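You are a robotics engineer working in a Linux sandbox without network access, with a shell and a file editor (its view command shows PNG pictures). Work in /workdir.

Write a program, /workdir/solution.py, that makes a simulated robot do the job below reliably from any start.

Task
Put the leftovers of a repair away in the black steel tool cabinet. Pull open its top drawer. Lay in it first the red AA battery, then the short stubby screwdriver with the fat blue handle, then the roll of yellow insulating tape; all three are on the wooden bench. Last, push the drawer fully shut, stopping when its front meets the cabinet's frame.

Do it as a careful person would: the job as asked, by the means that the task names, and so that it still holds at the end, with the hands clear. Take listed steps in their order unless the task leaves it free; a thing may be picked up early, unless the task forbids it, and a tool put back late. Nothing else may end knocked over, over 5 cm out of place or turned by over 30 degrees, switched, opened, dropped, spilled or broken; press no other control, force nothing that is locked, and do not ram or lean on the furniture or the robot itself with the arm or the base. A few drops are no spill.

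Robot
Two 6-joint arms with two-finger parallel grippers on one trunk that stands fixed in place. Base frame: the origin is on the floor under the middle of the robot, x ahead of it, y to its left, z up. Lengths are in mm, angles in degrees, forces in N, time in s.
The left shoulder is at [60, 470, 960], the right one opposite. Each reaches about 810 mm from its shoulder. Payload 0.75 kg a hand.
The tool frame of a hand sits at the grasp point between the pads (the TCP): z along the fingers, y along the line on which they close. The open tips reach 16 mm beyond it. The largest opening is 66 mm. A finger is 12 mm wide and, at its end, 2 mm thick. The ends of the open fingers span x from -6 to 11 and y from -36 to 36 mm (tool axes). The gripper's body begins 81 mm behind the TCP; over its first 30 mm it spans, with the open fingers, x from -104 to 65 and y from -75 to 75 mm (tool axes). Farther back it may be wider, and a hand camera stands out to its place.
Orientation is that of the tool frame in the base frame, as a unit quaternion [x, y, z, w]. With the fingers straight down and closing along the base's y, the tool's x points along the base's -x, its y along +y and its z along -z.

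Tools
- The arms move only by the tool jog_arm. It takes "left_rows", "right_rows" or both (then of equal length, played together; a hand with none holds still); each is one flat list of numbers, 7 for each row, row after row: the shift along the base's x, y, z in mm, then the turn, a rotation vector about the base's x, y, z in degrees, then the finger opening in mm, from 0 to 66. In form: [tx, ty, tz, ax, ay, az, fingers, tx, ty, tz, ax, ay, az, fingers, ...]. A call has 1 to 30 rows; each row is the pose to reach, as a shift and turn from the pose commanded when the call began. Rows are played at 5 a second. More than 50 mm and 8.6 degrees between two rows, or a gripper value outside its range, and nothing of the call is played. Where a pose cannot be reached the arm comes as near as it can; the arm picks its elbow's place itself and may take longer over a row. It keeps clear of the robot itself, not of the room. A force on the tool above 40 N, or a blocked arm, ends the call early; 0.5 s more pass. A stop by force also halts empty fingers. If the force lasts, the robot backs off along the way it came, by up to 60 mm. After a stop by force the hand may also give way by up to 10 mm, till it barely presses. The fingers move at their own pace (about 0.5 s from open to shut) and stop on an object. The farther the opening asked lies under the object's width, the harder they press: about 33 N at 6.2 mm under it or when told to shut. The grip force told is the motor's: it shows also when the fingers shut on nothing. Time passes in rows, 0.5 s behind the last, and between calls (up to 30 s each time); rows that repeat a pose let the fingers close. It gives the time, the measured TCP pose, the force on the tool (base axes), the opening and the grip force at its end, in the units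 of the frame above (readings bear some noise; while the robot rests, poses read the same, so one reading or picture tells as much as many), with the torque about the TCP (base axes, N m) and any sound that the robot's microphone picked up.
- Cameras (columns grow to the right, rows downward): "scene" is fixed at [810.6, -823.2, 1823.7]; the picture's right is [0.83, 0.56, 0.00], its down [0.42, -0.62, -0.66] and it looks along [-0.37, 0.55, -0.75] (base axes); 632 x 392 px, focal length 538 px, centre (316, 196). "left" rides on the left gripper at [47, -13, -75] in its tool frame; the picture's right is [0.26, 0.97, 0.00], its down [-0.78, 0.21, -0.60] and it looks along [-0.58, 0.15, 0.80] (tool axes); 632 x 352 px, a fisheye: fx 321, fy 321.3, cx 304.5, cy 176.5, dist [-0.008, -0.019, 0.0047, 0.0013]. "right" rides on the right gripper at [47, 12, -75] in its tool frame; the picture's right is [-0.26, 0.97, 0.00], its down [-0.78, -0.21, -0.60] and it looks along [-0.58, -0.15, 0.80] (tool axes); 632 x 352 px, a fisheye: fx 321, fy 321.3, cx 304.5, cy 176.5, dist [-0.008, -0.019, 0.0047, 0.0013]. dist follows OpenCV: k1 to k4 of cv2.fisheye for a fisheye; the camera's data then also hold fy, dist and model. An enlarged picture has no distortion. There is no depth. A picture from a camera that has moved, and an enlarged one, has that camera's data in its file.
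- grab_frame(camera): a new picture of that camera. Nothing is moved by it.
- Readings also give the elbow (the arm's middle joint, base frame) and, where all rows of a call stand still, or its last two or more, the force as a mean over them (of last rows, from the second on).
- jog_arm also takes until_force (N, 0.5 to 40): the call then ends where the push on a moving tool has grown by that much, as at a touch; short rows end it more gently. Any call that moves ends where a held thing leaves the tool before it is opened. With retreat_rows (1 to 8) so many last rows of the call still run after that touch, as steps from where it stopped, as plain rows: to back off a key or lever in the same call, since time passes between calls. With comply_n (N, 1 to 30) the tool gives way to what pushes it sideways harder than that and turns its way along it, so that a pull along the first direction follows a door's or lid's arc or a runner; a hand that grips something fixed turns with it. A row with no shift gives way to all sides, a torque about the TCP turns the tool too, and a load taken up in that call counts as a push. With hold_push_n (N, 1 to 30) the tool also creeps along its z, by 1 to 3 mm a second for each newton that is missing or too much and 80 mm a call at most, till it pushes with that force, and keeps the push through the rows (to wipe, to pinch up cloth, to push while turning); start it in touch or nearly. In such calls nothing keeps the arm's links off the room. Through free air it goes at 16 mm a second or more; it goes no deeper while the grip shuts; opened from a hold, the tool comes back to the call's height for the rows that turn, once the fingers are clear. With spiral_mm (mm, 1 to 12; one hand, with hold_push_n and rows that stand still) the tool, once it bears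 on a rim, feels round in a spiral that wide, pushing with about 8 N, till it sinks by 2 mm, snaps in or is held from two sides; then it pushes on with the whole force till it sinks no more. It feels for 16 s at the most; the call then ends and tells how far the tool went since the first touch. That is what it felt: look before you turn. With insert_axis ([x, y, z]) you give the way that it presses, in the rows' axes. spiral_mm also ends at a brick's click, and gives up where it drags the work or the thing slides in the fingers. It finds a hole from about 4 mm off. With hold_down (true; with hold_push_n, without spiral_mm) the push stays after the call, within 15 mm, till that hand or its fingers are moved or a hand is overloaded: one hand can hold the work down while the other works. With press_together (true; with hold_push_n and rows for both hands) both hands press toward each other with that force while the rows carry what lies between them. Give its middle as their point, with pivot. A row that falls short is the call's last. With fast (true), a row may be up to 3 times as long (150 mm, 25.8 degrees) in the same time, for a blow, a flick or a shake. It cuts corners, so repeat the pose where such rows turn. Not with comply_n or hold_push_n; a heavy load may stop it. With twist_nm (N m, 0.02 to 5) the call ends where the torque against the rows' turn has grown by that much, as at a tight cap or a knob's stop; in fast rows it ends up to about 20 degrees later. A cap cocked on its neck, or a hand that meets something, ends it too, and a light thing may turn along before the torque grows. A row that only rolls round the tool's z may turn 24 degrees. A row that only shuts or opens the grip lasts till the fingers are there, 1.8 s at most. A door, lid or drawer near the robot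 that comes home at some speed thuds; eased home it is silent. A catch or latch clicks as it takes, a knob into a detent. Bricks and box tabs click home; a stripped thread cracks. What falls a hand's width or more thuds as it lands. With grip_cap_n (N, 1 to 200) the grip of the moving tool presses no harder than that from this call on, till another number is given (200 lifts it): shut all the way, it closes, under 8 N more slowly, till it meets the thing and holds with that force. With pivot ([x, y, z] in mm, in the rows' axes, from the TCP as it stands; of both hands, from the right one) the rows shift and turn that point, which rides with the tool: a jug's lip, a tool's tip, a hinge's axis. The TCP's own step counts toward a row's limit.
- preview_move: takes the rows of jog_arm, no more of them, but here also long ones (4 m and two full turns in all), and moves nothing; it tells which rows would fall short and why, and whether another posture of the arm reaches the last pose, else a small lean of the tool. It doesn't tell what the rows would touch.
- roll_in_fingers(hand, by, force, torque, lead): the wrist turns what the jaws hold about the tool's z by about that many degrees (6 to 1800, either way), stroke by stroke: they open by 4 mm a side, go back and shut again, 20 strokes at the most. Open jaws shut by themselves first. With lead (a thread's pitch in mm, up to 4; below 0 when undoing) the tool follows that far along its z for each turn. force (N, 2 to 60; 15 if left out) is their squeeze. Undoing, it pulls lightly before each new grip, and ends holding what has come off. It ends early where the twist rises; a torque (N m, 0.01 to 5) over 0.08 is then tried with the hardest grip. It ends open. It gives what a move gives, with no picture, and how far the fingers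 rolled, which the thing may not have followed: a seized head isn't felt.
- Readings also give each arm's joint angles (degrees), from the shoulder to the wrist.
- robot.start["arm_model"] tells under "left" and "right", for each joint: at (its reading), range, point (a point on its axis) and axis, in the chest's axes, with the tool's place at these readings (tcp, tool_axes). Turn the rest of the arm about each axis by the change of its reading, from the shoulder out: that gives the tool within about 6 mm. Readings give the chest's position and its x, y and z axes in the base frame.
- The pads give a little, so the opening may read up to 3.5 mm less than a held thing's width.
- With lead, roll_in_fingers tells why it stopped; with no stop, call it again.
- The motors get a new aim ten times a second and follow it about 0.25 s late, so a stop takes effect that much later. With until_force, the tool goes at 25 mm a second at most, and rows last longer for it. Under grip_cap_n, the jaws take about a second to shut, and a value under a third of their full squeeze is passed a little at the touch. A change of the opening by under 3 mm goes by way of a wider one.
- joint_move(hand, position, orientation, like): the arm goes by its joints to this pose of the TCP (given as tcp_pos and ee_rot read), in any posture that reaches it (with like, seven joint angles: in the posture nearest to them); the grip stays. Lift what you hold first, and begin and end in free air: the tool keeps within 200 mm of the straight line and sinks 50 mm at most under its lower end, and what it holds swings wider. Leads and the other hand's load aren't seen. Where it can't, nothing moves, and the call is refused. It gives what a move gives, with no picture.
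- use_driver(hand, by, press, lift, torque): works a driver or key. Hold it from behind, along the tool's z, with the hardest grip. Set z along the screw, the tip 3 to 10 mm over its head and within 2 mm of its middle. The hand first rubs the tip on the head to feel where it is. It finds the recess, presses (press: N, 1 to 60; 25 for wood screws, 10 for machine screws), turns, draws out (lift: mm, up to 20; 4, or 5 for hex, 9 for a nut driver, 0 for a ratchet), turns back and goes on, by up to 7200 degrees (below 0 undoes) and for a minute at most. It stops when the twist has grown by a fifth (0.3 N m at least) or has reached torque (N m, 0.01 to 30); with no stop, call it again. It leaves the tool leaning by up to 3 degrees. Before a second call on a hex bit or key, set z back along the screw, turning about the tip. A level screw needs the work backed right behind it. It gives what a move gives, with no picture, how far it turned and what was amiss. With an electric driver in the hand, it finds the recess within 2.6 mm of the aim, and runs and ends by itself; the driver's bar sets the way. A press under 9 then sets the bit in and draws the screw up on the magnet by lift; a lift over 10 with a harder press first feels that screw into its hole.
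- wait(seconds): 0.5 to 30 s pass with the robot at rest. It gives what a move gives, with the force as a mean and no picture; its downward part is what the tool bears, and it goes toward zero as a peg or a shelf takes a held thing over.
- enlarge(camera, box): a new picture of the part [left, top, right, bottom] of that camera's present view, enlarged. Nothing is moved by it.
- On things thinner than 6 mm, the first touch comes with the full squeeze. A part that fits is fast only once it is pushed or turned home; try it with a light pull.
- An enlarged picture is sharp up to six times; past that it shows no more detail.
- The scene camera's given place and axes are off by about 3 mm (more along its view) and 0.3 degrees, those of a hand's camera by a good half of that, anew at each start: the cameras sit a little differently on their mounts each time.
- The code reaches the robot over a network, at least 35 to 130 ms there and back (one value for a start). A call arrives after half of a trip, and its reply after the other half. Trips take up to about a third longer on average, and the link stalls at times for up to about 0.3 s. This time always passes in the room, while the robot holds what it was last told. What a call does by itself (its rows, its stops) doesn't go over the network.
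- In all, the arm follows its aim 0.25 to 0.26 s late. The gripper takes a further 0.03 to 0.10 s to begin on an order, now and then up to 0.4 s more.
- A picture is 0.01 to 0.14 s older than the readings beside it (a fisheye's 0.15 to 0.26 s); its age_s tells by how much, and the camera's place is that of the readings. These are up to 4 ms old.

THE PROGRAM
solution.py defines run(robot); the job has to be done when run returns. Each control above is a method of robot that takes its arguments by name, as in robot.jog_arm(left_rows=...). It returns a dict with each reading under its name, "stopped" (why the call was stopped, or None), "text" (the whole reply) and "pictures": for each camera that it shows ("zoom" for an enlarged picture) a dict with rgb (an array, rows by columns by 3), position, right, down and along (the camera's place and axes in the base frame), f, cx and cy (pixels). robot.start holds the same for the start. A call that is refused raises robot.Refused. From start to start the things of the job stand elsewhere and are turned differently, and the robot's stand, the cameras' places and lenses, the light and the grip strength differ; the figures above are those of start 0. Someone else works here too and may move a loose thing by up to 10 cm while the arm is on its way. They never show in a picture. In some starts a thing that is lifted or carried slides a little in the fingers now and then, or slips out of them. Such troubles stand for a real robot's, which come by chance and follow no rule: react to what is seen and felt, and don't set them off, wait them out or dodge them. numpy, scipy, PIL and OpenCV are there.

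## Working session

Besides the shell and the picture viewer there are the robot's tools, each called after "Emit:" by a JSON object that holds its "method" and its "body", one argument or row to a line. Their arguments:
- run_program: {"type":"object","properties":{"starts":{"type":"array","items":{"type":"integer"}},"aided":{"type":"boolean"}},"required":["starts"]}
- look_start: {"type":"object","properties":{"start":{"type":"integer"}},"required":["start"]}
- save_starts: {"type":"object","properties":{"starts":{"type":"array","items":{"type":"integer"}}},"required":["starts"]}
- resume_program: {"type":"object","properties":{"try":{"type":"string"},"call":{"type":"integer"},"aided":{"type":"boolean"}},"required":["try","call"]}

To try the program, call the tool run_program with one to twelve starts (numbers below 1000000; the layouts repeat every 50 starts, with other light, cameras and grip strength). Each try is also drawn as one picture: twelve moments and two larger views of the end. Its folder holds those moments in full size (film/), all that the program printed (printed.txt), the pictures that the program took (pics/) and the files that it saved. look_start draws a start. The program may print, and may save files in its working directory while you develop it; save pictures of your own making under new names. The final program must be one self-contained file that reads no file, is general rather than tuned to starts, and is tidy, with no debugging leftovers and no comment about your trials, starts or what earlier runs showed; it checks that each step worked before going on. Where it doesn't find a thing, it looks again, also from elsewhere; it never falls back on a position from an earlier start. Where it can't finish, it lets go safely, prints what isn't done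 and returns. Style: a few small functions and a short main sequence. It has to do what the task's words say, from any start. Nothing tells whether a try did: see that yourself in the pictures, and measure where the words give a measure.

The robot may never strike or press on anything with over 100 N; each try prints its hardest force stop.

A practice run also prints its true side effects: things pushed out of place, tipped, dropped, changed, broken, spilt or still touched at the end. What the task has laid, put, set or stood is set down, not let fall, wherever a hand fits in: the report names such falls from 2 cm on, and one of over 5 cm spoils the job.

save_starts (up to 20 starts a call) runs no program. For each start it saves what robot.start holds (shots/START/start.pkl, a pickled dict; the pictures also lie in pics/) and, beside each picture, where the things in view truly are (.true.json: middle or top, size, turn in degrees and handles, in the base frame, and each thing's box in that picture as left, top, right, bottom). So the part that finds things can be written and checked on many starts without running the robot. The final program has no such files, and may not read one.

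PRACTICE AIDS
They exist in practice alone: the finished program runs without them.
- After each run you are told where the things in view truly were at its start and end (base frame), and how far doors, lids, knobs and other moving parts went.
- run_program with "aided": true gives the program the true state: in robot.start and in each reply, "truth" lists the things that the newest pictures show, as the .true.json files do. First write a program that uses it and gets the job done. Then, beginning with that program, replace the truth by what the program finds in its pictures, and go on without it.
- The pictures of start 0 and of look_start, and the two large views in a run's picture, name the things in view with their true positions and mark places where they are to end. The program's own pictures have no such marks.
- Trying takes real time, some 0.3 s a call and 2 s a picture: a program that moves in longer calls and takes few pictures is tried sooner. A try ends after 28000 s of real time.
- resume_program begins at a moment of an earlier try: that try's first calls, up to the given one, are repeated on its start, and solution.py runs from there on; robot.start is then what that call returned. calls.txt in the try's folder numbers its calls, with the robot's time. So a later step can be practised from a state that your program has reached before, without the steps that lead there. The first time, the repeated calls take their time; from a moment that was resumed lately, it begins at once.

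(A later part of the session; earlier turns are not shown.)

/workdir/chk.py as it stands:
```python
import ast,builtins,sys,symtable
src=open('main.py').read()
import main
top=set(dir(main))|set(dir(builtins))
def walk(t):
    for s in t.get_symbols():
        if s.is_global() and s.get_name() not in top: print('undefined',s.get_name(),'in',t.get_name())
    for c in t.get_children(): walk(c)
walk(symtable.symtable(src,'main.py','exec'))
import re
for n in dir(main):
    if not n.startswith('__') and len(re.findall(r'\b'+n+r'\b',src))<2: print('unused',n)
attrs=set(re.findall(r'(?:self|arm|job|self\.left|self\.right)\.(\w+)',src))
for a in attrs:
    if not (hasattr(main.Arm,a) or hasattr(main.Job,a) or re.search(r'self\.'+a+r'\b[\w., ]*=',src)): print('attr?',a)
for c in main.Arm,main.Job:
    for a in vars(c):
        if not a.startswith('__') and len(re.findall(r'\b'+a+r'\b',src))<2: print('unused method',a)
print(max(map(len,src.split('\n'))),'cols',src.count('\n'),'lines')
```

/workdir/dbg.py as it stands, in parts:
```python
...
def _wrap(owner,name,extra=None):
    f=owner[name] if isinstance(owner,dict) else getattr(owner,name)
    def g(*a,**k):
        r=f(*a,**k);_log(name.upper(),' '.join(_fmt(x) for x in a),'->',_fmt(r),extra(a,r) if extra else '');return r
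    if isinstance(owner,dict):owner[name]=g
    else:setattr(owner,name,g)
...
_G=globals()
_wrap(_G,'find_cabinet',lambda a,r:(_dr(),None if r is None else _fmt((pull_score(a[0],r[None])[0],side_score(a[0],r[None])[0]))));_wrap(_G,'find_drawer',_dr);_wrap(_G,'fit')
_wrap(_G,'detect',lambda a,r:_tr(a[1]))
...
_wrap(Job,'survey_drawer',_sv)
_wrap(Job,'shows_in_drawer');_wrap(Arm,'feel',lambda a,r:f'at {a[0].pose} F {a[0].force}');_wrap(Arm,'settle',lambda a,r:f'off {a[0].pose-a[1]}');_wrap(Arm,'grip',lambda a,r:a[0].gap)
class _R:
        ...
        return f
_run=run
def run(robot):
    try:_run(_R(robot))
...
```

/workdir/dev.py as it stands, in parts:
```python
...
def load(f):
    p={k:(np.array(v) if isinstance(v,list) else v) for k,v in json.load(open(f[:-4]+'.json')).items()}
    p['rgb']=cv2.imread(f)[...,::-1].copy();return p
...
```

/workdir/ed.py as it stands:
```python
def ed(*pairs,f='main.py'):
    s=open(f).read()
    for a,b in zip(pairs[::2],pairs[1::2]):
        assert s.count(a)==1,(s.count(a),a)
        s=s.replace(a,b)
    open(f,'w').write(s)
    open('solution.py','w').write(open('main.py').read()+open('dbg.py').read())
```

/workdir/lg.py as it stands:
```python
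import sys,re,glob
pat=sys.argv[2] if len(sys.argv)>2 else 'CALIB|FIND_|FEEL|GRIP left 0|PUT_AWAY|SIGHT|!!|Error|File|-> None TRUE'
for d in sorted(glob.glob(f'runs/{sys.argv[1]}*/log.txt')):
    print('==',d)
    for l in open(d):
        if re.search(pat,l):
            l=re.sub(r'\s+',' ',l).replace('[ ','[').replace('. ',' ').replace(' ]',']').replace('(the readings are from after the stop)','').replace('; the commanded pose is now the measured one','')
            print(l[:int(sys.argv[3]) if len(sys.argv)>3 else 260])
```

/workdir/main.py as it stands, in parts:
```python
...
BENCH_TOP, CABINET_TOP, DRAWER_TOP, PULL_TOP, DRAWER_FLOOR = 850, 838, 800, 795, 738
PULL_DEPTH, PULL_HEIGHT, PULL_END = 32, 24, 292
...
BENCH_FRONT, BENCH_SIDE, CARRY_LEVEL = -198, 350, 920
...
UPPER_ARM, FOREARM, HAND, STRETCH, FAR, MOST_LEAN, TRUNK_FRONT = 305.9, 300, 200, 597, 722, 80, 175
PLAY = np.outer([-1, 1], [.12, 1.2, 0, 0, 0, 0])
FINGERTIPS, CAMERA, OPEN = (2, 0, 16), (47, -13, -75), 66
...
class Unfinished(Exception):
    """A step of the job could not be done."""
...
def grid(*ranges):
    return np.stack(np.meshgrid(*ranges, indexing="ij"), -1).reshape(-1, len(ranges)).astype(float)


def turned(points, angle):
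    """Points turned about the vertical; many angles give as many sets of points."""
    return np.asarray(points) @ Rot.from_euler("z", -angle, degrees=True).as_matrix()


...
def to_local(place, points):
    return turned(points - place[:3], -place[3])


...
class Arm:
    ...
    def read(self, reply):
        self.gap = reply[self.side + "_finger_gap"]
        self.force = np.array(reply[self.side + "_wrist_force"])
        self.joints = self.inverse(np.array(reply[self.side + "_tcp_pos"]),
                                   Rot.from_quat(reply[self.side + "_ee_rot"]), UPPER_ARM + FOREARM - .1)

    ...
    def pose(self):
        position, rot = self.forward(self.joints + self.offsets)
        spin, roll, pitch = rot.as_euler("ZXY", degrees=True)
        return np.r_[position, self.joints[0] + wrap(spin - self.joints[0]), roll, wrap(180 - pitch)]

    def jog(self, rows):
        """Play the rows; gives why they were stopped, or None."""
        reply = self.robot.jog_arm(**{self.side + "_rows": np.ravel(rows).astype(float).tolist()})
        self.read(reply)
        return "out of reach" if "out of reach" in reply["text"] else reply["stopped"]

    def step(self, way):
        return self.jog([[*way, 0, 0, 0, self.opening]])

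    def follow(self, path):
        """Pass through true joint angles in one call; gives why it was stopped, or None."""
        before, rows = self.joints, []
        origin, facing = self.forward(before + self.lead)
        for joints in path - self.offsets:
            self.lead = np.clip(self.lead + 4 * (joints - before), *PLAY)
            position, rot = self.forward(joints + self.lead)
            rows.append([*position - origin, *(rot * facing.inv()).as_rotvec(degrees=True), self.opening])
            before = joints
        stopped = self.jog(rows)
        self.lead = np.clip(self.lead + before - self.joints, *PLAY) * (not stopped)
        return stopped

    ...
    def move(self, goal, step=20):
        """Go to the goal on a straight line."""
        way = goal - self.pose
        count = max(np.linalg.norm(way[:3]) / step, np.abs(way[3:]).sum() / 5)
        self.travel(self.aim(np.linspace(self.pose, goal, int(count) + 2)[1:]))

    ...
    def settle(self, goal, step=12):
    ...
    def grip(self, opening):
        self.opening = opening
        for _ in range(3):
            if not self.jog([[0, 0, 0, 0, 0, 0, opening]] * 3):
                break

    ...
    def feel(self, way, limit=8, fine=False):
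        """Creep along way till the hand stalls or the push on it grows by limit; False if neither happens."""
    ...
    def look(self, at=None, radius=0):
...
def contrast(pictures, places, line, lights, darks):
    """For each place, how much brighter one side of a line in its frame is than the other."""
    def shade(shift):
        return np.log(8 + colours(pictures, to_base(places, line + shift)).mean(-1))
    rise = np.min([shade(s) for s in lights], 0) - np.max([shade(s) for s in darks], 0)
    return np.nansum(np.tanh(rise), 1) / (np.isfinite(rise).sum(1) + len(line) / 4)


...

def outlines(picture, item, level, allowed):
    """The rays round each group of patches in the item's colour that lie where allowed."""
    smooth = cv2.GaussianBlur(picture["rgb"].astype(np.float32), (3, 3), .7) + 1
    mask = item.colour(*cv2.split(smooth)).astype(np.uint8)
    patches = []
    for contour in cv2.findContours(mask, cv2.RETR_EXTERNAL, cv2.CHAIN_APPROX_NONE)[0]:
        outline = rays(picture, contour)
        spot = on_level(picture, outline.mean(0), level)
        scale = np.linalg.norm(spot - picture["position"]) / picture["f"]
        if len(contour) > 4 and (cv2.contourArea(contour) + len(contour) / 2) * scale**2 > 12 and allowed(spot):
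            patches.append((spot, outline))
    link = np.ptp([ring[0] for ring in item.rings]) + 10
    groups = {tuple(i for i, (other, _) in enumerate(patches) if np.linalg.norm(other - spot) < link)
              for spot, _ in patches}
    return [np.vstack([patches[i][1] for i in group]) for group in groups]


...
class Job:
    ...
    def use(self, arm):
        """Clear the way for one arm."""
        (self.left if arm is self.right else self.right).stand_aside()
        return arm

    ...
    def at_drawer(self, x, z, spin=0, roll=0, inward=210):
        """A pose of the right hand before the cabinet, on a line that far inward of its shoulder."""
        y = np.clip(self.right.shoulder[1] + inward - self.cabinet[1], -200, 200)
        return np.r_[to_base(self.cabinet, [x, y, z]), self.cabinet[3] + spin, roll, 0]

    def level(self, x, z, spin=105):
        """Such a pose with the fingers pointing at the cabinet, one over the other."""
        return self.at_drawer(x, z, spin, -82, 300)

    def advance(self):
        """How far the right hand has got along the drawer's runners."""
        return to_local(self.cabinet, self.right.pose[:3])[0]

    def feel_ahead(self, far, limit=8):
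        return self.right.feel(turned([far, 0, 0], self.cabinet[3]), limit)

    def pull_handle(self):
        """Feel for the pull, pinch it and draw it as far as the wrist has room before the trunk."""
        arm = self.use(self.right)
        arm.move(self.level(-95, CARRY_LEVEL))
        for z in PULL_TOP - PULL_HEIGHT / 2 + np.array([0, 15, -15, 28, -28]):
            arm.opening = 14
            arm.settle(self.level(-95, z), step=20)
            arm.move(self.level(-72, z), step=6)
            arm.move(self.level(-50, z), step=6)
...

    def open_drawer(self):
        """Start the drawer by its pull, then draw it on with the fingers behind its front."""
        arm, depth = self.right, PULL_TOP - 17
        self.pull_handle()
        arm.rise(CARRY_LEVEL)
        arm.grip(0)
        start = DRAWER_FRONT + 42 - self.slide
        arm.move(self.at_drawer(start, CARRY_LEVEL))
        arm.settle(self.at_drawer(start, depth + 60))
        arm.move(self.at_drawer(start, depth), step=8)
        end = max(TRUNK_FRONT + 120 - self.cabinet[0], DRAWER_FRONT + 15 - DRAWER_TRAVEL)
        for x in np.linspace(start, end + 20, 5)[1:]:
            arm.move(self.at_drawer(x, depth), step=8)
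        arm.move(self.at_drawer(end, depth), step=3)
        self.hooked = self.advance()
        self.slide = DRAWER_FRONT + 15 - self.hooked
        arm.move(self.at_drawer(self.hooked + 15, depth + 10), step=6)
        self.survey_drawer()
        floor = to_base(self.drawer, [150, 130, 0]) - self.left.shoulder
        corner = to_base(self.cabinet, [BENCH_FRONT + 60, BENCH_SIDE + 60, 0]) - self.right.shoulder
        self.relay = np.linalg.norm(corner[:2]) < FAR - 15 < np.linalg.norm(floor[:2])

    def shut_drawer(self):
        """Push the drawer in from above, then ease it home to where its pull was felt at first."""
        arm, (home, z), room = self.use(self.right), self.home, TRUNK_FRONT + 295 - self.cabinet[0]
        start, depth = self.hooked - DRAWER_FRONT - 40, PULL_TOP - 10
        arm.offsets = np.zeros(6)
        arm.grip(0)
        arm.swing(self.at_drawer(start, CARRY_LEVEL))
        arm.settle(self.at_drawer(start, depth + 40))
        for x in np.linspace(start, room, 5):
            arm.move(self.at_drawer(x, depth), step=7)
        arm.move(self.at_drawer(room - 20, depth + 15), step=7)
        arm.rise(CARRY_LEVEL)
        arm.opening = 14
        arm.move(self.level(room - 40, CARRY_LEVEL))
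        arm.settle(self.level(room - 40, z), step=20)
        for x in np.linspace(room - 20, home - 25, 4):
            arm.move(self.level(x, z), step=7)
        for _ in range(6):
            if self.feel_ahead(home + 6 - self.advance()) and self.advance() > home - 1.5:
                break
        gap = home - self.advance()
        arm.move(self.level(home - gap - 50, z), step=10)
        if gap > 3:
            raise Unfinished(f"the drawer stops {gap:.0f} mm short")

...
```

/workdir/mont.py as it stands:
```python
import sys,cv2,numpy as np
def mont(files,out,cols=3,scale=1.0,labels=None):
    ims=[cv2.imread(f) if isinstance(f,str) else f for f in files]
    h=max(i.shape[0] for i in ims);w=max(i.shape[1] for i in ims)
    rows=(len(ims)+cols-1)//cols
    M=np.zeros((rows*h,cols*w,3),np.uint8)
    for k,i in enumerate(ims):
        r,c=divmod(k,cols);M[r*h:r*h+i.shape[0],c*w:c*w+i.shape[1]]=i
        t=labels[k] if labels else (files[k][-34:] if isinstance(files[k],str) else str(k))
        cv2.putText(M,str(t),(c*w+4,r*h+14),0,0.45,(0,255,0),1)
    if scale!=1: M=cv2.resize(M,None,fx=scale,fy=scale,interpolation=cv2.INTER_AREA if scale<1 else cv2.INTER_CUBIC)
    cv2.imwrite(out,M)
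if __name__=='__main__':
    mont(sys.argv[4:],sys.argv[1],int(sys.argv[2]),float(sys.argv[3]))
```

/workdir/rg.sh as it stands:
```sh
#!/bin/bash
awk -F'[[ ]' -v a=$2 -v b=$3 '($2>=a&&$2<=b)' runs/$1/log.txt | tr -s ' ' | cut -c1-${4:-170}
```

```bash
cd /workdir && ./rg.sh 017_start3 61 67 120; ./rg.sh 017_start3 97 150 120 | awk 'NR%4==1||NR>42'; echo; ./rg.sh 017_start1 47 104 120 | awk 'NR%4==1||NR>48'
```

```text
[61 86s] jog r 1 [1.5 0. 0. ] -> [ 569.8 -169.9 781.3] F [-16 -9 11] gap 14.2 q [ 100 -154 60 80]
[62 87s] jog r 1 [1.5 0. 0. ] -> [ 570. -169.6 781. ] F [-26 -14 14] gap 14.6 q [ 100 -154 60 80]
[62 87s] FEEL right [70. 0.4 0. ] 8 -> True at [ 570. -169.6 781. 103.5 -82.2 1.7] F [-25.9 -14.2 13.7]
[63 88s] jog r 1 [-7. -0. 0.] -> [ 569.3 -169.2 781.1] F [5 3 2] gap 14.0 q [ 100 -154 60 80]
[64 89s] jog r 3 [0. 0. 0.] -> [ 566.1 -168.7 775.9] F [ 4 4 -2] gap 65.6 q [ 101 -153 60 79]
[64 89s] GRIP right 66 -> None 65.6
[65 90s] jog r 1 [1.5 0. 0. ] -> [ 566.7 -169.7 775.5] F [-7 -3 2] gap 65.6 q [ 101 -153 60 79]
[66 91s] jog r 1 [1.5 0. 0. ] -> [ 567.4 -170.2 775.3] F [-8 -4 5] gap 65.6 q [ 100 -154 60 79]
[66 91s] FEEL right [27.9 0.1 0. ] 8 -> True at [ 567.4 -170.2 775.3 106.4 -81.4 -1.2] F [-8. -4.4 5.1]
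[67 92s] jog r 3 [0. 0. 0.] -> [ 567.7 -170.1 775.5] F [-8 -5 4] gap 65.6 q [ 100 -154 60 79]
[67 92s] GRIP right 66 -> None 65.6
[97 122s] jog r 5 [24.9 -1.3 -2.7] -> [ 527. -172.7 764.1] F [-9 -6 10] gap 13.9 q [ 107 -151 67 82]
[101 125s] jog r 1 [1.5 0. 0. ] -> [ 555.6 -170.9 762.9] F [-10 -6 10] gap 13.9 q [ 102 -153 62 80]
[105 128s] jog r 1 [1.5 0. 0. ] -> [ 561.2 -171.5 762.9] F [-9 -7 10] gap 13.9 q [ 101 -154 61 80]
[109 131s] jog r 1 [1.5 0. 0. ] -> [ 567.3 -171.6 762.5] F [-10 -7 10] gap 13.9 q [ 100 -154 61 80]
[113 134s] jog r 1 [1.5 0. 0. ] -> [ 573.6 -171. 763.1] F [-11 -8 10] gap 13.9 q [ 98 -154 60 80]
[117 137s] jog r 1 [1.5 0. 0. ] -> [ 579. -172.1 762.1] F [-10 -6 9] gap 13.9 q [ 97 -155 59 80]
[121 140s] jog r 1 [1.5 0. 0. ] -> [ 585.3 -171.7 762.2] F [-12 -7 10] gap 13.9 q [ 96 -155 58 79]
[125 143s] jog r 1 [1.5 0. 0. ] -> [ 589. -170.9 759.3] F [-14 -7 9] gap 13.6 q [ 95 -155 57 79]
[129 146s] jog r 1 [1.5 0. 0. ] -> [ 593.2 -169.9 756.2] F [-15 -8 8] gap 13.6 q [ 93 -156 56 79]
[133 149s] jog r 1 [1.5 0. 0. ] -> [ 597.1 -169.2 753.3] F [-20 -8 8] gap 12.8 q [ 92 -156 55 79]
[137 152s] jog r 1 [1.5 0. 0. ] -> [ 601.4 -168.9 750.1] F [-24 -9 8] gap 12.8 q [ 91 -156 54 79]
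[139 154s] jog r 1 [1.5 0. 0. ] -> [ 603.8 -168.4 748. ] F [-24 -11 8] gap 12.7 q [ 90 -156 53 79]
[140 154s] jog r 1 [1.5 0. 0. ] -> [ 604. -168.3 747.7] F [-32 -14 10] gap 12.7 q [ 90 -156 53 79]
[140 154s] FEEL right [70. 0.4 0. ] 8 -> True at [ 604. -168.3 747.7 107. -79.5 -1.2] F [-32.3 -14.3 10.5]
[141 155s] jog r 1 [-7. -0. 0.] -> [ 603.5 -168.8 748.1] F [ 5 7 -5] gap 13.1 q [ 90 -156 54 79]
[142 161s] jog r 3 [0. 0. 0.] -> [ 601.7 -169.2 745.2] F [ 4 5 -7] gap 20.1 q [ 91 -156 54 79]
[142 161s] GRIP right 66 -> None 20.1
[143 162s] jog r 1 [1.5 0. 0. ] -> [ 601.8 -169.1 745.1] F [-6 0 -2] gap 20.1 q [ 91 -156 54 79]
[144 163s] jog r 1 [1.5 0. 0. ] -> [ 601.8 -169.1 745.1] F [-16 -5 2] gap 20.2 q [ 91 -156 54 79]
[144 163s] FEEL right [26.3 0.1 0. ] 8 -> True at [ 601.8 -169.1 745.1 107.1 -79.5 -1.1] F [-16.5 -4.8 2. ]
[145 165s] jog r 7 [-23.4 3.2 9.8] -> [ 585.6 -170.3 751. ] F [ 23 13 -19] gap 33.4 q [ 94 -155 60 80]
[146 166s] jog r 7 [-66.2 2.9 6.5] -> [ 579.9 -170. 754.3] F [-10 -6 8] gap 34.4 q [ 96 -155 61 81] !! ['stopped in row 
[147 168s] jog r 7 [-61.4 3.5 2.1] -> [ 522.6 -167.6 752.4] F [ 7 5 -7] gap 65.5 q [ 106 -151 69 82]
[148 170s] jog r 10 [-92. -1.8 -5. ] -> [ 430. -172. 745.1] F [ 5 5 -14] gap 65.5 q [ 119 -141 79 87]
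[149 171s] jog r 3 [0. 0. 0.] -> [ 429.8 -172.3 745.3] F [ 5 5 -13] gap 65.5 q [ 119 -141 79 88]
[149 171s] GRIP right 66 -> None 65.5
[150 173s] jog r 6 [-45.2 -6.1 -15.9] -> [ 387.5 -171.1 745. ] F [3 6 3] gap 65.5 q [ 129 -166 89 92]

[47 68s] jog r 4 [ 19.2 -3.4 -11.3] -> [ 486.9 -172.6 776.1] F [-6 -4 8] gap 14.1 q [ 115 -147 70 82]
[51 71s] jog r 1 [1.5 0. 0. ] -> [ 492.3 -173.3 775.4] F [-8 -6 10] gap 14.1 q [ 114 -148 69 82]
[55 74s] jog r 1 [1.5 0. 0. ] -> [ 498.8 -173. 775. ] F [-7 -7 10] gap 14.1 q [ 113 -149 69 82]
[59 77s] jog r 1 [1.5 0. 0. ] -> [ 504.8 -173.1 774.9] F [-9 -5 9] gap 14.1 q [ 112 -149 68 82]
[63 80s] jog r 1 [1.5 0. 0. ] -> [ 510.4 -172.5 774.5] F [-8 -6 9] gap 14.1 q [ 111 -150 67 82]
[67 83s] jog r 1 [1.5 0. 0. ] -> [ 516.9 -173.1 775.2] F [-8 -6 9] gap 14.1 q [ 110 -150 66 82]
[71 86s] jog r 1 [1.5 0. 0. ] -> [ 522.1 -172.5 774.3] F [-8 -6 9] gap 14.1 q [ 109 -151 66 81]
[75 89s] jog r 1 [1.5 0. 0. ] -> [ 528.5 -172.7 774.9] F [-9 -7 10] gap 14.1 q [ 108 -151 65 81]
[79 92s] jog r 1 [1.5 0. 0. ] -> [ 534.9 -172.5 775. ] F [-9 -7 9] gap 14.1 q [ 107 -152 64 81]
[83 95s] jog r 1 [1.5 0. 0. ] -> [ 540.5 -171.9 773.9] F [-9 -7 10] gap 14.1 q [ 106 -152 63 80]
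[87 98s] jog r 1 [1.5 0. 0. ] -> [ 546.7 -172. 773.7] F [-9 -6 9] gap 14.1 q [ 105 -152 62 80]
[91 101s] jog r 1 [1.5 0. 0. ] -> [ 551. -171.8 772.6] F [-11 -6 10] gap 14.0 q [ 104 -153 62 80]
[95 104s] jog r 1 [1.5 0. 0. ] -> [ 554.3 -170.4 769.9] F [-16 -8 11] gap 13.5 q [ 103 -153 61 80]
[96 105s] jog r 1 [1.5 0. 0. ] -> [ 555.1 -169.9 769.4] F [-17 -8 10] gap 13.5 q [ 103 -153 60 80]
[97 106s] jog r 1 [1.5 0. 0. ] -> [ 556.4 -169.5 768.2] F [-16 -8 8] gap 13.4 q [ 102 -154 60 80]
[98 106s] jog r 1 [1.5 0. 0. ] -> [ 557.3 -169.2 767.4] F [-16 -7 8] gap 13.3 q [ 102 -154 60 80]
[98 106s] FEEL right [70. 0.3 0. ] 8 -> False at [ 557.3 -169.2 767.4 107. -80.2 -1.1] F [-15.8 -6.8 8. ]
[99 107s] jog r 1 [-7. -0. 0.] -> [ 556.7 -171.3 767.8] F [ 4 5 -1] gap 13.5 q [ 102 -154 61 80]
[100 113s] jog r 3 [0. 0. 0.] -> [ 551.9 -172.6 757.3] F [ 0 1 -4] gap 37.7 q [ 103 -153 60 80]
[100 113s] GRIP right 66 -> None 37.7
[101 114s] jog r 1 [1.5 0. 0. ] -> [ 551.9 -172.6 757.3] F [-6 -2 -1] gap 37.7 q [ 103 -153 60 80]
[102 115s] jog r 1 [1.5 0. 0. ] -> [ 552. -172.5 757.2] F [-12 -6 2] gap 37.7 q [ 102 -153 60 80]
[102 115s] FEEL right [29.4 0.1 0. ] 8 -> True at [ 552. -172.5 757.2 108.9 -79.4 -3.5] F [-11.9 -6. 1.6]
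[103 116s] jog r 3 [0. 0. 0.] -> [ 552.1 -172.5 757.2] F [-13 -6 3] gap 37.7 q [ 102 -153 60 80]
[103 116s] GRIP right 66 -> None 37.7
[104 117s] jog r 15 [-82.9 7.4 40.8] -> [ 546. -172.5 759.9] F [-14 -8 8] gap 42.6 q [ 104 -153 61 80] !! ['stopped in r
```

View /workdir/runs/017_start1/film.png

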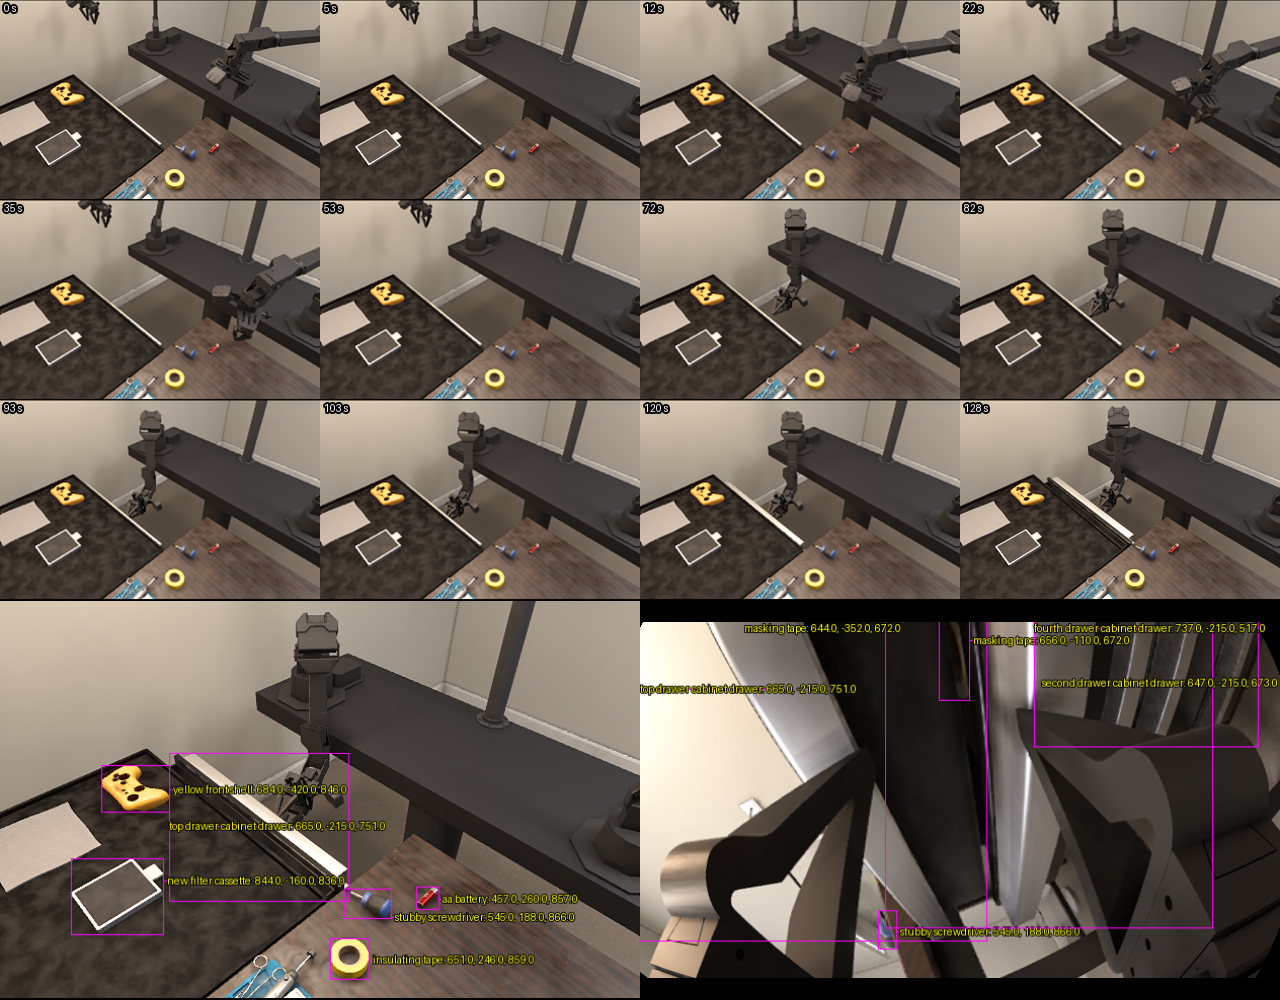

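```bash
cd /workdir && python3 - <<'EOF'
from ed import ed
s=open('main.py').read()
def between(a,b): i=s.index(a); return s[i:s.index(b,i)]
ed('''def outlines(''','''def find_pull(picture, cabinet, y):
    """The height at which a level hand sees the middle of the shut pull, about y along it, or None."""
    heights = PULL_TOP - PULL_HEIGHT / 2 + np.arange(-30, 42)
    places, line = cabinet + np.outer(heights, [0, 0, 1, 0]), grid([0], y + np.arange(-40, 41, 3), [0])
    score = contrast([picture], places, line, grid([0], [0], [-7, 7]), grid([0], [0], [-30, -19, 19, 30]))
    return heights[score > .85 * score.max()].mean() if score.max() > .2 else None


def outlines(''',
between('    def pull_handle(','    def open_drawer'),
'''    def pinch_pull(self, z):
        """Find the pull's height with the hand's camera and its lip by feel, and pinch it."""
        arm = self.right
        arm.opening = OPEN
        arm.settle(self.level(-95, z), step=20)
        arm.move(self.level(-78, z), step=6)
        z = find_pull(arm.look(), self.cabinet, to_local(self.cabinet, arm.pose[:3])[1])
        if z is None:
            return False
        arm.opening = 14
        for x in -64, -50:
            arm.move(self.level(x, z), step=6)
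        if self.feel_ahead(65):
            self.home = self.advance(), z
            arm.step(turned([-4, 0, 0], self.cabinet[3]))
            arm.grip(OPEN)
        if arm.gap > OPEN - 4:
            with suppress(Stopped):
                arm.move(self.level(self.home[0] + 26, z), step=3)
            arm.grip(0)
            if abs(arm.gap - PULL_HEIGHT) < 5:
                return True
        arm.grip(14)
        return False

    def pull_handle(self):
        """Draw the pull as far as the wrist has room before the trunk."""
        arm = self.use(self.right)
        arm.move(self.level(-95, CARRY_LEVEL))
        if not any(self.pinch_pull(PULL_TOP + up) for up in (-5, 15, -20, 5)):
            raise Unfinished("the drawer's pull could not be gripped")
        x, z = self.advance(), arm.pose[2]
        self.slide = min(arm.pose[0] - TRUNK_FRONT - 255, 220)
        for out, step in (25, 4), (self.slide / 2, 10), (self.slide, 10):
            arm.move(self.level(x - out, z), step)
        held = abs(arm.gap - PULL_HEIGHT) < 7
        arm.grip(62)
        arm.move(self.level(x - self.slide - 42, z, 125), step=8)
        if not held:
            raise Unfinished("the drawer's pull slipped out of the fingers")

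''')
ed("_wrap(_G,'find_drawer',_dr)","_wrap(_G,'find_drawer',_dr);_wrap(_G,'find_pull')",
"_wrap(Arm,'grip',lambda a,r:a[0].gap)","_wrap(Arm,'grip',lambda a,r:f'{a[0].gap} at {a[0].pose[:3]}')",
"_run=run\n","""_ph=Job.pull_handle
def _short(s): _ph(s);raise Unfinished('short')
Job.pull_handle=_short
_run=run
""",f='dbg.py')
EOF
python3 chk.py
```

```text
unused run
123 cols 943 lines
```

Emit:
{"method": "run_program", "body": {
  "starts": [1,11,7],
  "aided": true
}}

```text
start 1: the program ran to its end; ended at 129 s after 99 calls; force stops 0; side effects: none; picture: runs/018_start1/film.png
truly, at the start (base frame, mm): top drawer cabinet drawer middle [737.0, -215.0, 751.0], slid to 0.0 (shut 0.0, open 435.0); aa battery middle [457.0, 260.0, 857.0], turned 2.0 degrees; stubby screwdriver middle [545.0, 188.0, 866.0], turned -80.0 degrees; insulating tape middle [651.0, 246.0, 859.0], turned -131.0 degrees; solder sucker plunger middle [698.0, 201.0, 865.0], slid to -0.0 (shut 0.0, open 36.0)
truly, at the end (base frame, mm): top drawer cabinet drawer middle [602.0, -215.0, 751.0], slid to 134.9 (shut 0.0, open 435.0); aa battery middle [457.0, 260.0, 857.0], turned 2.0 degrees; stubby screwdriver middle [545.0, 188.0, 866.0], turned -80.0 degrees; insulating tape middle [651.0, 246.0, 859.0], turned -131.0 degrees; yellow front shell middle [684.0, -420.0, 846.0], turned -90.0 degrees
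truly, parts that move: top drawer cabinet drawer slides from 0 (shut) to 435 (open) mm: 0 at the start, 0 to 134.9 on the way, 134.9 at the end; solder sucker plunger slides from 0 (shut) to 36 (open) mm: -0 at the start, -0 to -0 on the way, -0 at the end; solder sucker release button slides from 0 (shut) to 2 (open) mm: -0 at the start, -0 to -0 on the way, -0 at the end; forceps arm turns from 0 (shut) to 32 (open) degrees: 0 at the start, 0 to 0 on the way, 0 at the end; tweezers leg turns from 0 (shut) to 4 (open) degrees: -0 at the start, -0 to -0 on the way, -0 at the end; holder cradle turns from 0 (shut) to 40 (open) degrees: -0 at the start, -0 to -0 on the way, -0 at the end; tilt lock knob turns from 0 (shut) to 180 (open) degrees: 0 at the start, 0 to 0 on the way, 0 at the end; short jaw clamp screw turns from 0 (shut) to 63 (open) degrees: 1.5 at the start, 1.5 to 1.5 on the way, 1.5 at the end
Stopped: short. Not done: open the top drawer; lay the battery in the drawer; lay the screwdriver in the drawer; lay the tape in the drawer; shut the drawer.

start 11: the program ran to its end; ended at 121 s after 88 calls; force stops 1, the hardest at 40 N; side effects: none; picture: runs/018_start11/film.png
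truly, at the start (base frame, mm): top drawer cabinet drawer middle [837.0, -165.0, 751.0], slid to 0.0 (shut 0.0, open 435.0); aa battery middle [476.0, 346.0, 857.0], turned -117.0 degrees; stubby screwdriver middle [600.0, 376.0, 866.0], turned 62.0 degrees; insulating tape middle [722.0, 351.0, 859.0], turned -133.0 degrees
truly, at the end (base frame, mm): top drawer cabinet drawer middle [620.0, -165.0, 751.0], slid to 217.0 (shut 0.0, open 435.0); aa battery middle [476.0, 346.0, 857.0], turned -117.0 degrees; top drawer cabinet drawer inside top [710.0, -165.0, 738.0], turned -90.0 degrees; stubby screwdriver middle [600.0, 376.0, 866.0], turned 62.0 degrees; insulating tape middle [722.0, 351.0, 859.0], turned -133.0 degrees; pry tool middle [590.0, -420.0, 740.0], turned -3.0 degrees; pry tool middle [590.0, -385.0, 740.0], turned 2.0 degrees
truly, parts that move: top drawer cabinet drawer slides from 0 (shut) to 435 (open) mm: 0 at the start, 0 to 217 on the way, 217 at the end; solder sucker plunger slides from 0 (shut) to 36 (open) mm: -0 at the start, -0 to -0 on the way, -0 at the end; forceps arm turns from 0 (shut) to 32 (open) degrees: 0 at the start, 0 to 0 on the way, 0 at the end; tweezers leg turns from 0 (shut) to 4 (open) degrees: -0 at the start, -0 to -0 on the way, -0 at the end; second drawer cabinet drawer slides from 0 (shut) to 435 (open) mm: 0 at the start, 0 to 0 on the way, 0 at the end; third drawer cabinet drawer slides from 0 (shut) to 435 (open) mm: 0 at the start, 0 to 0 on the way, 0 at the end; fourth drawer cabinet drawer slides from 0 (shut) to 435 (open) mm: 0 at the start, 0 to 0 on the way, 0 at the end; fifth drawer cabinet drawer slides from 0 (shut) to 435 (open) mm: 0 at the start, 0 to 0 on the way, 0 at the end
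Stopped: short. Not done: open the top drawer; lay the battery in the drawer; lay the screwdriver in the drawer; lay the tape in the drawer; shut the drawer.

start 7: the program ran to its end; ended at 119 s after 81 calls; force stops 0; side effects: none; picture: runs/018_start7/film.png
truly, at the start (base frame, mm): top drawer cabinet drawer middle [787.0, -165.0, 751.0], slid to 0.0 (shut 0.0, open 435.0); aa battery middle [436.0, 396.0, 857.0], turned 95.0 degrees; stubby screwdriver middle [470.0, 260.0, 866.0], turned -28.0 degrees; insulating tape middle [629.0, 390.0, 859.0], turned -64.0 degrees
truly, at the end (base frame, mm): top drawer cabinet drawer middle [625.0, -165.0, 751.0], slid to 162.2 (shut 0.0, open 435.0); aa battery middle [436.0, 396.0, 857.0], turned 95.0 degrees; stubby screwdriver middle [470.0, 260.0, 866.0], turned -28.0 degrees; insulating tape middle [629.0, 390.0, 859.0], turned -64.0 degrees; pry tool middle [595.0, -420.0, 740.0], turned -3.0 degrees; pry tool middle [595.0, -385.0, 740.0], turned 2.0 degrees
truly, parts that move: top drawer cabinet drawer slides from 0 (shut) to 435 (open) mm: 0 at the start, 0 to 162.2 on the way, 162.2 at the end; solder sucker plunger slides from 0 (shut) to 36 (open) mm: -0 at the start, -0 to -0 on the way, -0 at the end; solder sucker release button slides from 0 (shut) to 2 (open) mm: -0 at the start, -0 to -0 on the way, -0 at the end; tweezers leg turns from 0 (shut) to 4 (open) degrees: -0 at the start, -0 to -0 on the way, -0 at the end; forceps arm turns from 0 (shut) to 32 (open) degrees: 0 at the start, 0 to 0 on the way, 0 at the end; holder cradle turns from 0 (shut) to 40 (open) degrees: -0 at the start, -0 to -0 on the way, -0 at the end; tilt lock knob turns from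 0 (shut) to 180 (open) degrees: 0 at the start, 0 to 0 on the way, 0 at the end; second drawer cabinet drawer slides from 0 (shut) to 435 (open) mm: 0 at the start, 0 to 0 on the way, 0 at the end
Stopped: short. Not done: open the top drawer; lay the battery in the drawer; lay the screwdriver in the drawer; lay the tape in the drawer; shut the drawer.
```

```bash
cd /workdir && python3 lg.py 018 'FEEL|GRIP|FIND_PULL|!!' 150; python3 mont.py tmp/m.png 3 1 $(for s in 1 11 7; do ls runs/018_start$s/pics/*_right.png | tail -1; done)
```

```text
== runs/018_start1/log.txt
[48 68s] FIND_PULL  [537.6 -231.3 0 0.2] 62.07 -> 803.50 
[84 96s] FEEL right [65 0.2 0] 8 -> True at [541.5 -166.8 821.5 93.2 -83.9 11.9] F [-19.8 -12.1 12.2] 
[86 98s] GRIP right 66 -> None 66.1 at [541.4 -166.5 821] 
[88 102s] GRIP right 0 -> None 26.8 at [566.9 -172.4 800.7] 
[92 110s] jog r 3 [0 0 0.] -> [431.4 -171.5 801] F [-1 0 0] gap 62.3 q [124 -139 75 84] !! ["right hand out of reach, approached as far as the arm can
[93 111s] GRIP right 62 -> None 62.3 at [431.4 -171.5 801] 
[94 113s] jog r 6 [-41.9 -0.7 -0.5] -> [380.3 -162.9 789] F [9 9 4] gap 62.3 q [134 -163 87 92] !! ['the right forearm leant on something, up to 10 N'
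[95 114s] jog l 1 [2.2 -0.3 -7] -> [327.1 602.7 1029.2] F [-5 -1 2] gap 66.0 q [108 -5 84 -18] !! ['the right forearm leant on something, up to 11 N']
[96 116s] jog r 9 [-1.7 -2.1 131] -> [373.1 -167.1 903.6] F [6 6 -14] gap 62.3 q [144 -162 66 85] !! ['the right forearm leant on something, up to 32 
== runs/018_start11/log.txt
[47 66s] FIND_PULL  [635.2 -176.5 0 0.5] 7.54 -> 794.00 
[75 89s] jog r 1 [1.5 0 0] -> [623.2 -168.1 803.2] F [-2 0 0] gap 13.8 q [90 -157 51 78] !! ['stopped in row 1 (right hand): the force on the tool pas
[75 89s] FEEL right [65 0.6 0] 8 -> True at [623.2 -168.1 803.2 101 -82.6 4.8] F [-2 0.5 0] 
[77 91s] GRIP right 66 -> None 65.9 at [620.8 -169.8 800.7] 
[79 95s] GRIP right 0 -> None 26.0 at [646.2 -171 792.6] 
[83 104s] GRIP right 62 -> None 62.3 at [430.4 -167 807.5] 
== runs/018_start7/log.txt
[48 69s] FIND_PULL  [593.4 -154.7 0 0.1] -13.88 -> 774.50 
[67 86s] FEEL right [65 0.1 0] 8 -> True at [567.1 -169.3 772.3 103 -81.5 2.1] F [-20 -12.3 12.6] 
[69 89s] GRIP right 66 -> None 65.2 at [565.5 -168.4 769.6] 
[71 93s] GRIP right 0 -> None 23.6 at [594.1 -171.3 778.4] 
[75 101s] jog r 3 [0 0 0.] -> [432.1 -172.3 779.3] F [0 0 4] gap 62.4 q [122 -140 76 84] !! ["right hand out of reach, approached as far as the arm ca
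[76 102s] GRIP right 62 -> None 62.4 at [432.1 -172.2 779.4] 
```

View /workdir/tmp/m.png

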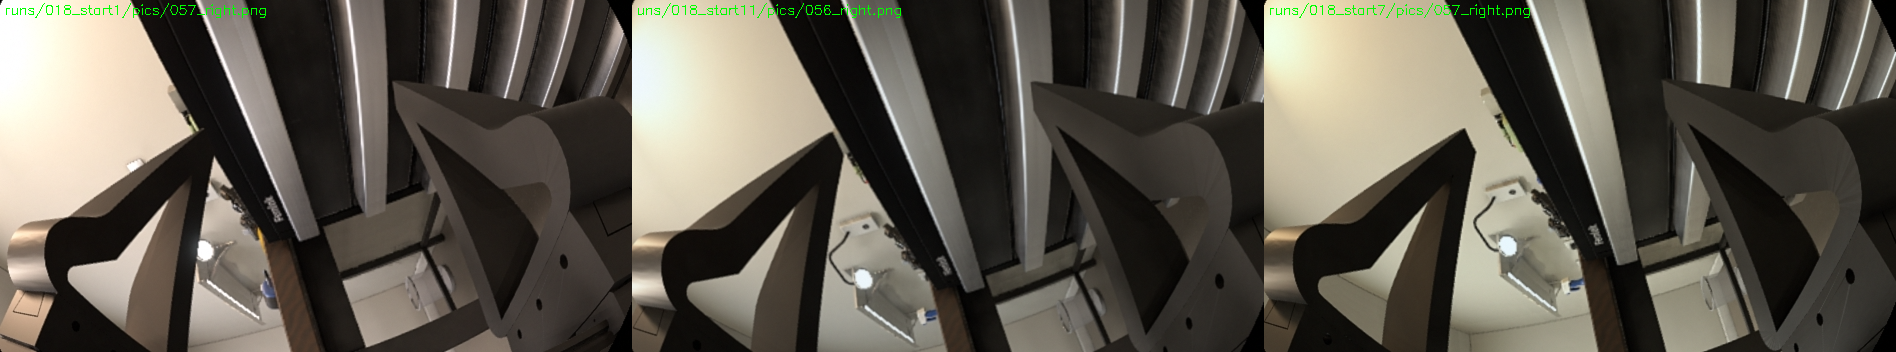

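```bash
cd /workdir && grep -h -o '!!.*' runs/01[4-8]*/log.txt | sed 's/[0-9]\+/N/g' | sort | uniq -c; ./rg.sh 018_start1 88 97 330;  ./rg.sh 018_start1 48 52 130; python3 -c "
import pickle;s=pickle.load(open('shots/1/start.pkl','rb'));print([j['range'] for j in s['arm_model']['right']['joints']] if 'joints' in s['arm_model']['right'] else s['arm_model']['right'])"
```

```text
      2 !! ["right hand out of reach, approached as far as the arm can: row N (row N: the arm can't take that pose from this posture; short by N.N mm and N.N degrees)"]
      4 !! ['heard: click']
      1 !! ['right hand out of reach, approached as far as the arm can: row N (row N: joint N at its end (N is at the shoulder); short by N.N mm and N.N degrees)']
      1 !! ['right hand out of reach, approached as far as the arm can: row N (row N: the arm is stretched; short by N.N mm and N.N degrees)']
      5 !! ['stopped in row N (left hand): the force on the tool passed its limit at N N (the readings are from after the stop); the commanded pose is now the measured one']
     40 !! ['stopped in row N (right hand): the force on the tool passed its limit at N N (the readings are from after the stop); the commanded pose is now the measured one']
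      3 !! ['the right forearm leant on something, up to N N']
[88 102s] jog r 3 [0. 0. 0.] -> [ 566.9 -172.4 800.7] F [-17 -11 17] gap 26.8 q [ 103 -153 60 79]
[88 102s] GRIP right 0 -> None 26.8 at [ 566.9 -172.4 800.7]
[89 104s] jog r 7 [-25.3 5.4 4.7] -> [ 550.7 -172.9 801.3] F [15 3 3] gap 26.9 q [ 106 -152 62 79]
[90 106s] jog r 6 [-52.5 2.9 -1.6] -> [ 500.2 -172.7 801.5] F [12 0 7] gap 26.9 q [ 115 -147 68 81]
[91 108s] jog r 8 [-70.6 2.5 -2.1] -> [ 431.7 -172. 801.6] F [11 -4 13] gap 26.9 q [ 124 -139 75 84]
[92 110s] jog r 3 [0. 0. 0.] -> [ 431.4 -171.5 801. ] F [-1 0 0] gap 62.3 q [ 124 -139 75 84] !! ["right hand out of reach, approached as far as the arm can: row 1 (row 1: the arm can't take that pose from this posture; short by 0.0 mm and 5.0 degrees)"]
[93 111s] jog r 3 [0. 0. 0.] -> [ 431.4 -171.5 801. ] F [ 0 0 -1] gap 62.3 q [ 124 -139 75 84]
[93 111s] GRIP right 62 -> None 62.3 at [ 431.4 -171.5 801. ]
[94 113s] jog r 6 [-41.9 -0.7 -0.5] -> [ 380.3 -162.9 789. ] F [9 9 4] gap 62.3 q [ 134 -163 87 92] !! ['the right forearm leant on something, up to 10 N']
[95 114s] jog l 1 [ 2.2 -0.3 -7. ] -> [ 327.1 602.7 1029.2] F [-5 -1 2] gap 66.0 q [108 -5 84 -18] !! ['the right forearm leant on something, up to 11 N']
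[96 116s] jog r 9 [ -1.7 -2.1 131. ] -> [ 373.1 -167.1 903.6] F [ 6 6 -14] gap 62.3 q [ 144 -162 66 85] !! ['the right forearm leant on something, up to 32 N']
[97 117s] jog r 3 [ 7. 3.9 16.6] -> [ 377.3 -164.9 916.4] F [ -2 -3 -14] gap 62.3 q [ 143 -162 65 84]
[48 68s] FIND_PULL . [ 537.6 -231.3 0. 0.2] 62.07 -> 803.50 
[49 69s] jog r 4 [16.5 -0.9 17.7] -> [ 472.1 -172. 798.6] F [ -5 -4 -10] gap 14.0 q [ 119 -146 70 82]
[50 70s] jog r 3 [16.2 0.4 5.1] -> [ 489.4 -171.1 804. ] F [-4 -3 -7] gap 14.0 q [ 117 -147 68 81]
[51 71s] jog r 1 [1.5 0. 0. ] -> [ 490.6 -170.1 805.4] F [-3 -2 -6] gap 14.0 q [ 116 -147 68 81]
[52 72s] jog r 1 [1.5 0. 0. ] -> [ 492.4 -170.3 806.7] F [-5 -4 -5] gap 14.0 q [ 116 -147 68 81]
{'at': [-37.68, 2.59, 0.0, 94.21, -0.03, 85.41, -37.62], 'range': [[-175.0, 175.0], [-104.0, 70.0], [0.0, 0.0], [2.0, 178.0], [-175.0, 175.0], [-105.0, 126.0], [-175.0, 175.0]], 'point': [[60.0, -470.0, -48.1], [60.0, -470.0, 0.0], [60.0, -470.0, 0.0], [117.8, -514.7, 297.0], [275.0, -636.0, 273.3], [353.6, -696.7, 261.5], [350.4, -694.3, 156.8]], 'axis': [[0.0, 0.0, 1.0], [0.6112, 0.7915, 0.0], [0.0, 0.0, 0.0], [0.6112, 0.7915, 0.0], [0.7859, -0.6069, -0.1185], [0.6111, 0.7915, -0.0005], [-0.0308, 0.0232, -0.9993]], 'slides': [False, False, False, False, False, False, False], 'tcp': [347.5, -692.1, 61.9], 'tool_axes': [[-0.9995, 0.0013, 0.0301], [0.002, 0.9997, 0.0231], [-0.03, 0.0232, -0.9993]]}
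```

```bash
cd /workdir && python3 - <<'EOF'
from ed import ed
s=open('main.py').read()
def between(a,b): i=s.index(a); return s[i:s.index(b,i)]
ed('''    def level(self, x, z, spin=105):''','''    def level(self, x, z, aslant=0):''',
'''self.at_drawer(x, z, spin, -82, 300)''','''self.at_drawer(x, z, 105 + aslant, -82, 300 + 2 * aslant)''',
'''        for x in -64, -50:
            arm.move(self.level(x, z), step=6)
''','''        z += 2
        for x, up in (-85, 15), (-68, 4), (-50, 0):
            arm.move(self.level(x, z + up), step=6)
''',
between('        x, z = self.advance(), arm.pose[2]','        if not held:'),
'''        gripped, x = arm.pose, self.advance()
        self.slide = np.clip(gripped[0] - TRUNK_FRONT - 285, 108, 220)
        for out, step in (25, 4), (self.slide / 2, 10), (self.slide, 10):
            arm.move(gripped - np.r_[self.ahead(out), 0, 0, 0], step)
        held = abs(arm.gap - PULL_HEIGHT) < 7
        arm.grip(62)
        arm.move(self.level(x - self.slide - 40, gripped[2], 24), step=8)
''',
'''    def feel_ahead(self, far, limit=8):
        return self.right.feel(turned([far, 0, 0], self.cabinet[3]), limit)
''','''    def ahead(self, far):
        return turned([far, 0, 0], self.cabinet[3])
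''',
"if self.feel_ahead(65):","if arm.feel(self.ahead(65)):",
"arm.step(turned([-4, 0, 0], self.cabinet[3]))","arm.step(self.ahead(-4))",
"if self.feel_ahead(home + 6 - self.advance()) and","if arm.feel(self.ahead(home + 6 - self.advance())) and",
'''        self.read(reply)
        return "out of reach" if "out of reach" in reply["text"] else reply["stopped"]
''','''        self.read(reply)
        stopped = "out of reach" if "out of reach" in reply["text"] else reply["stopped"]
        self.lead *= not stopped
        return stopped
''',
'''        self.lead = np.clip(self.lead + before - self.joints, *PLAY) * (not stopped)
''','''        if not stopped:
            self.lead = np.clip(self.lead + before - self.joints, *PLAY)
''',
"TRUNK_FRONT + 295 - self.cabinet[0]","TRUNK_FRONT + 305 - self.cabinet[0]")
ed("Job.pull_handle=_short\n","",f='dbg.py')
EOF
python3 chk.py
```

```text
unused run
123 cols 947 lines
```

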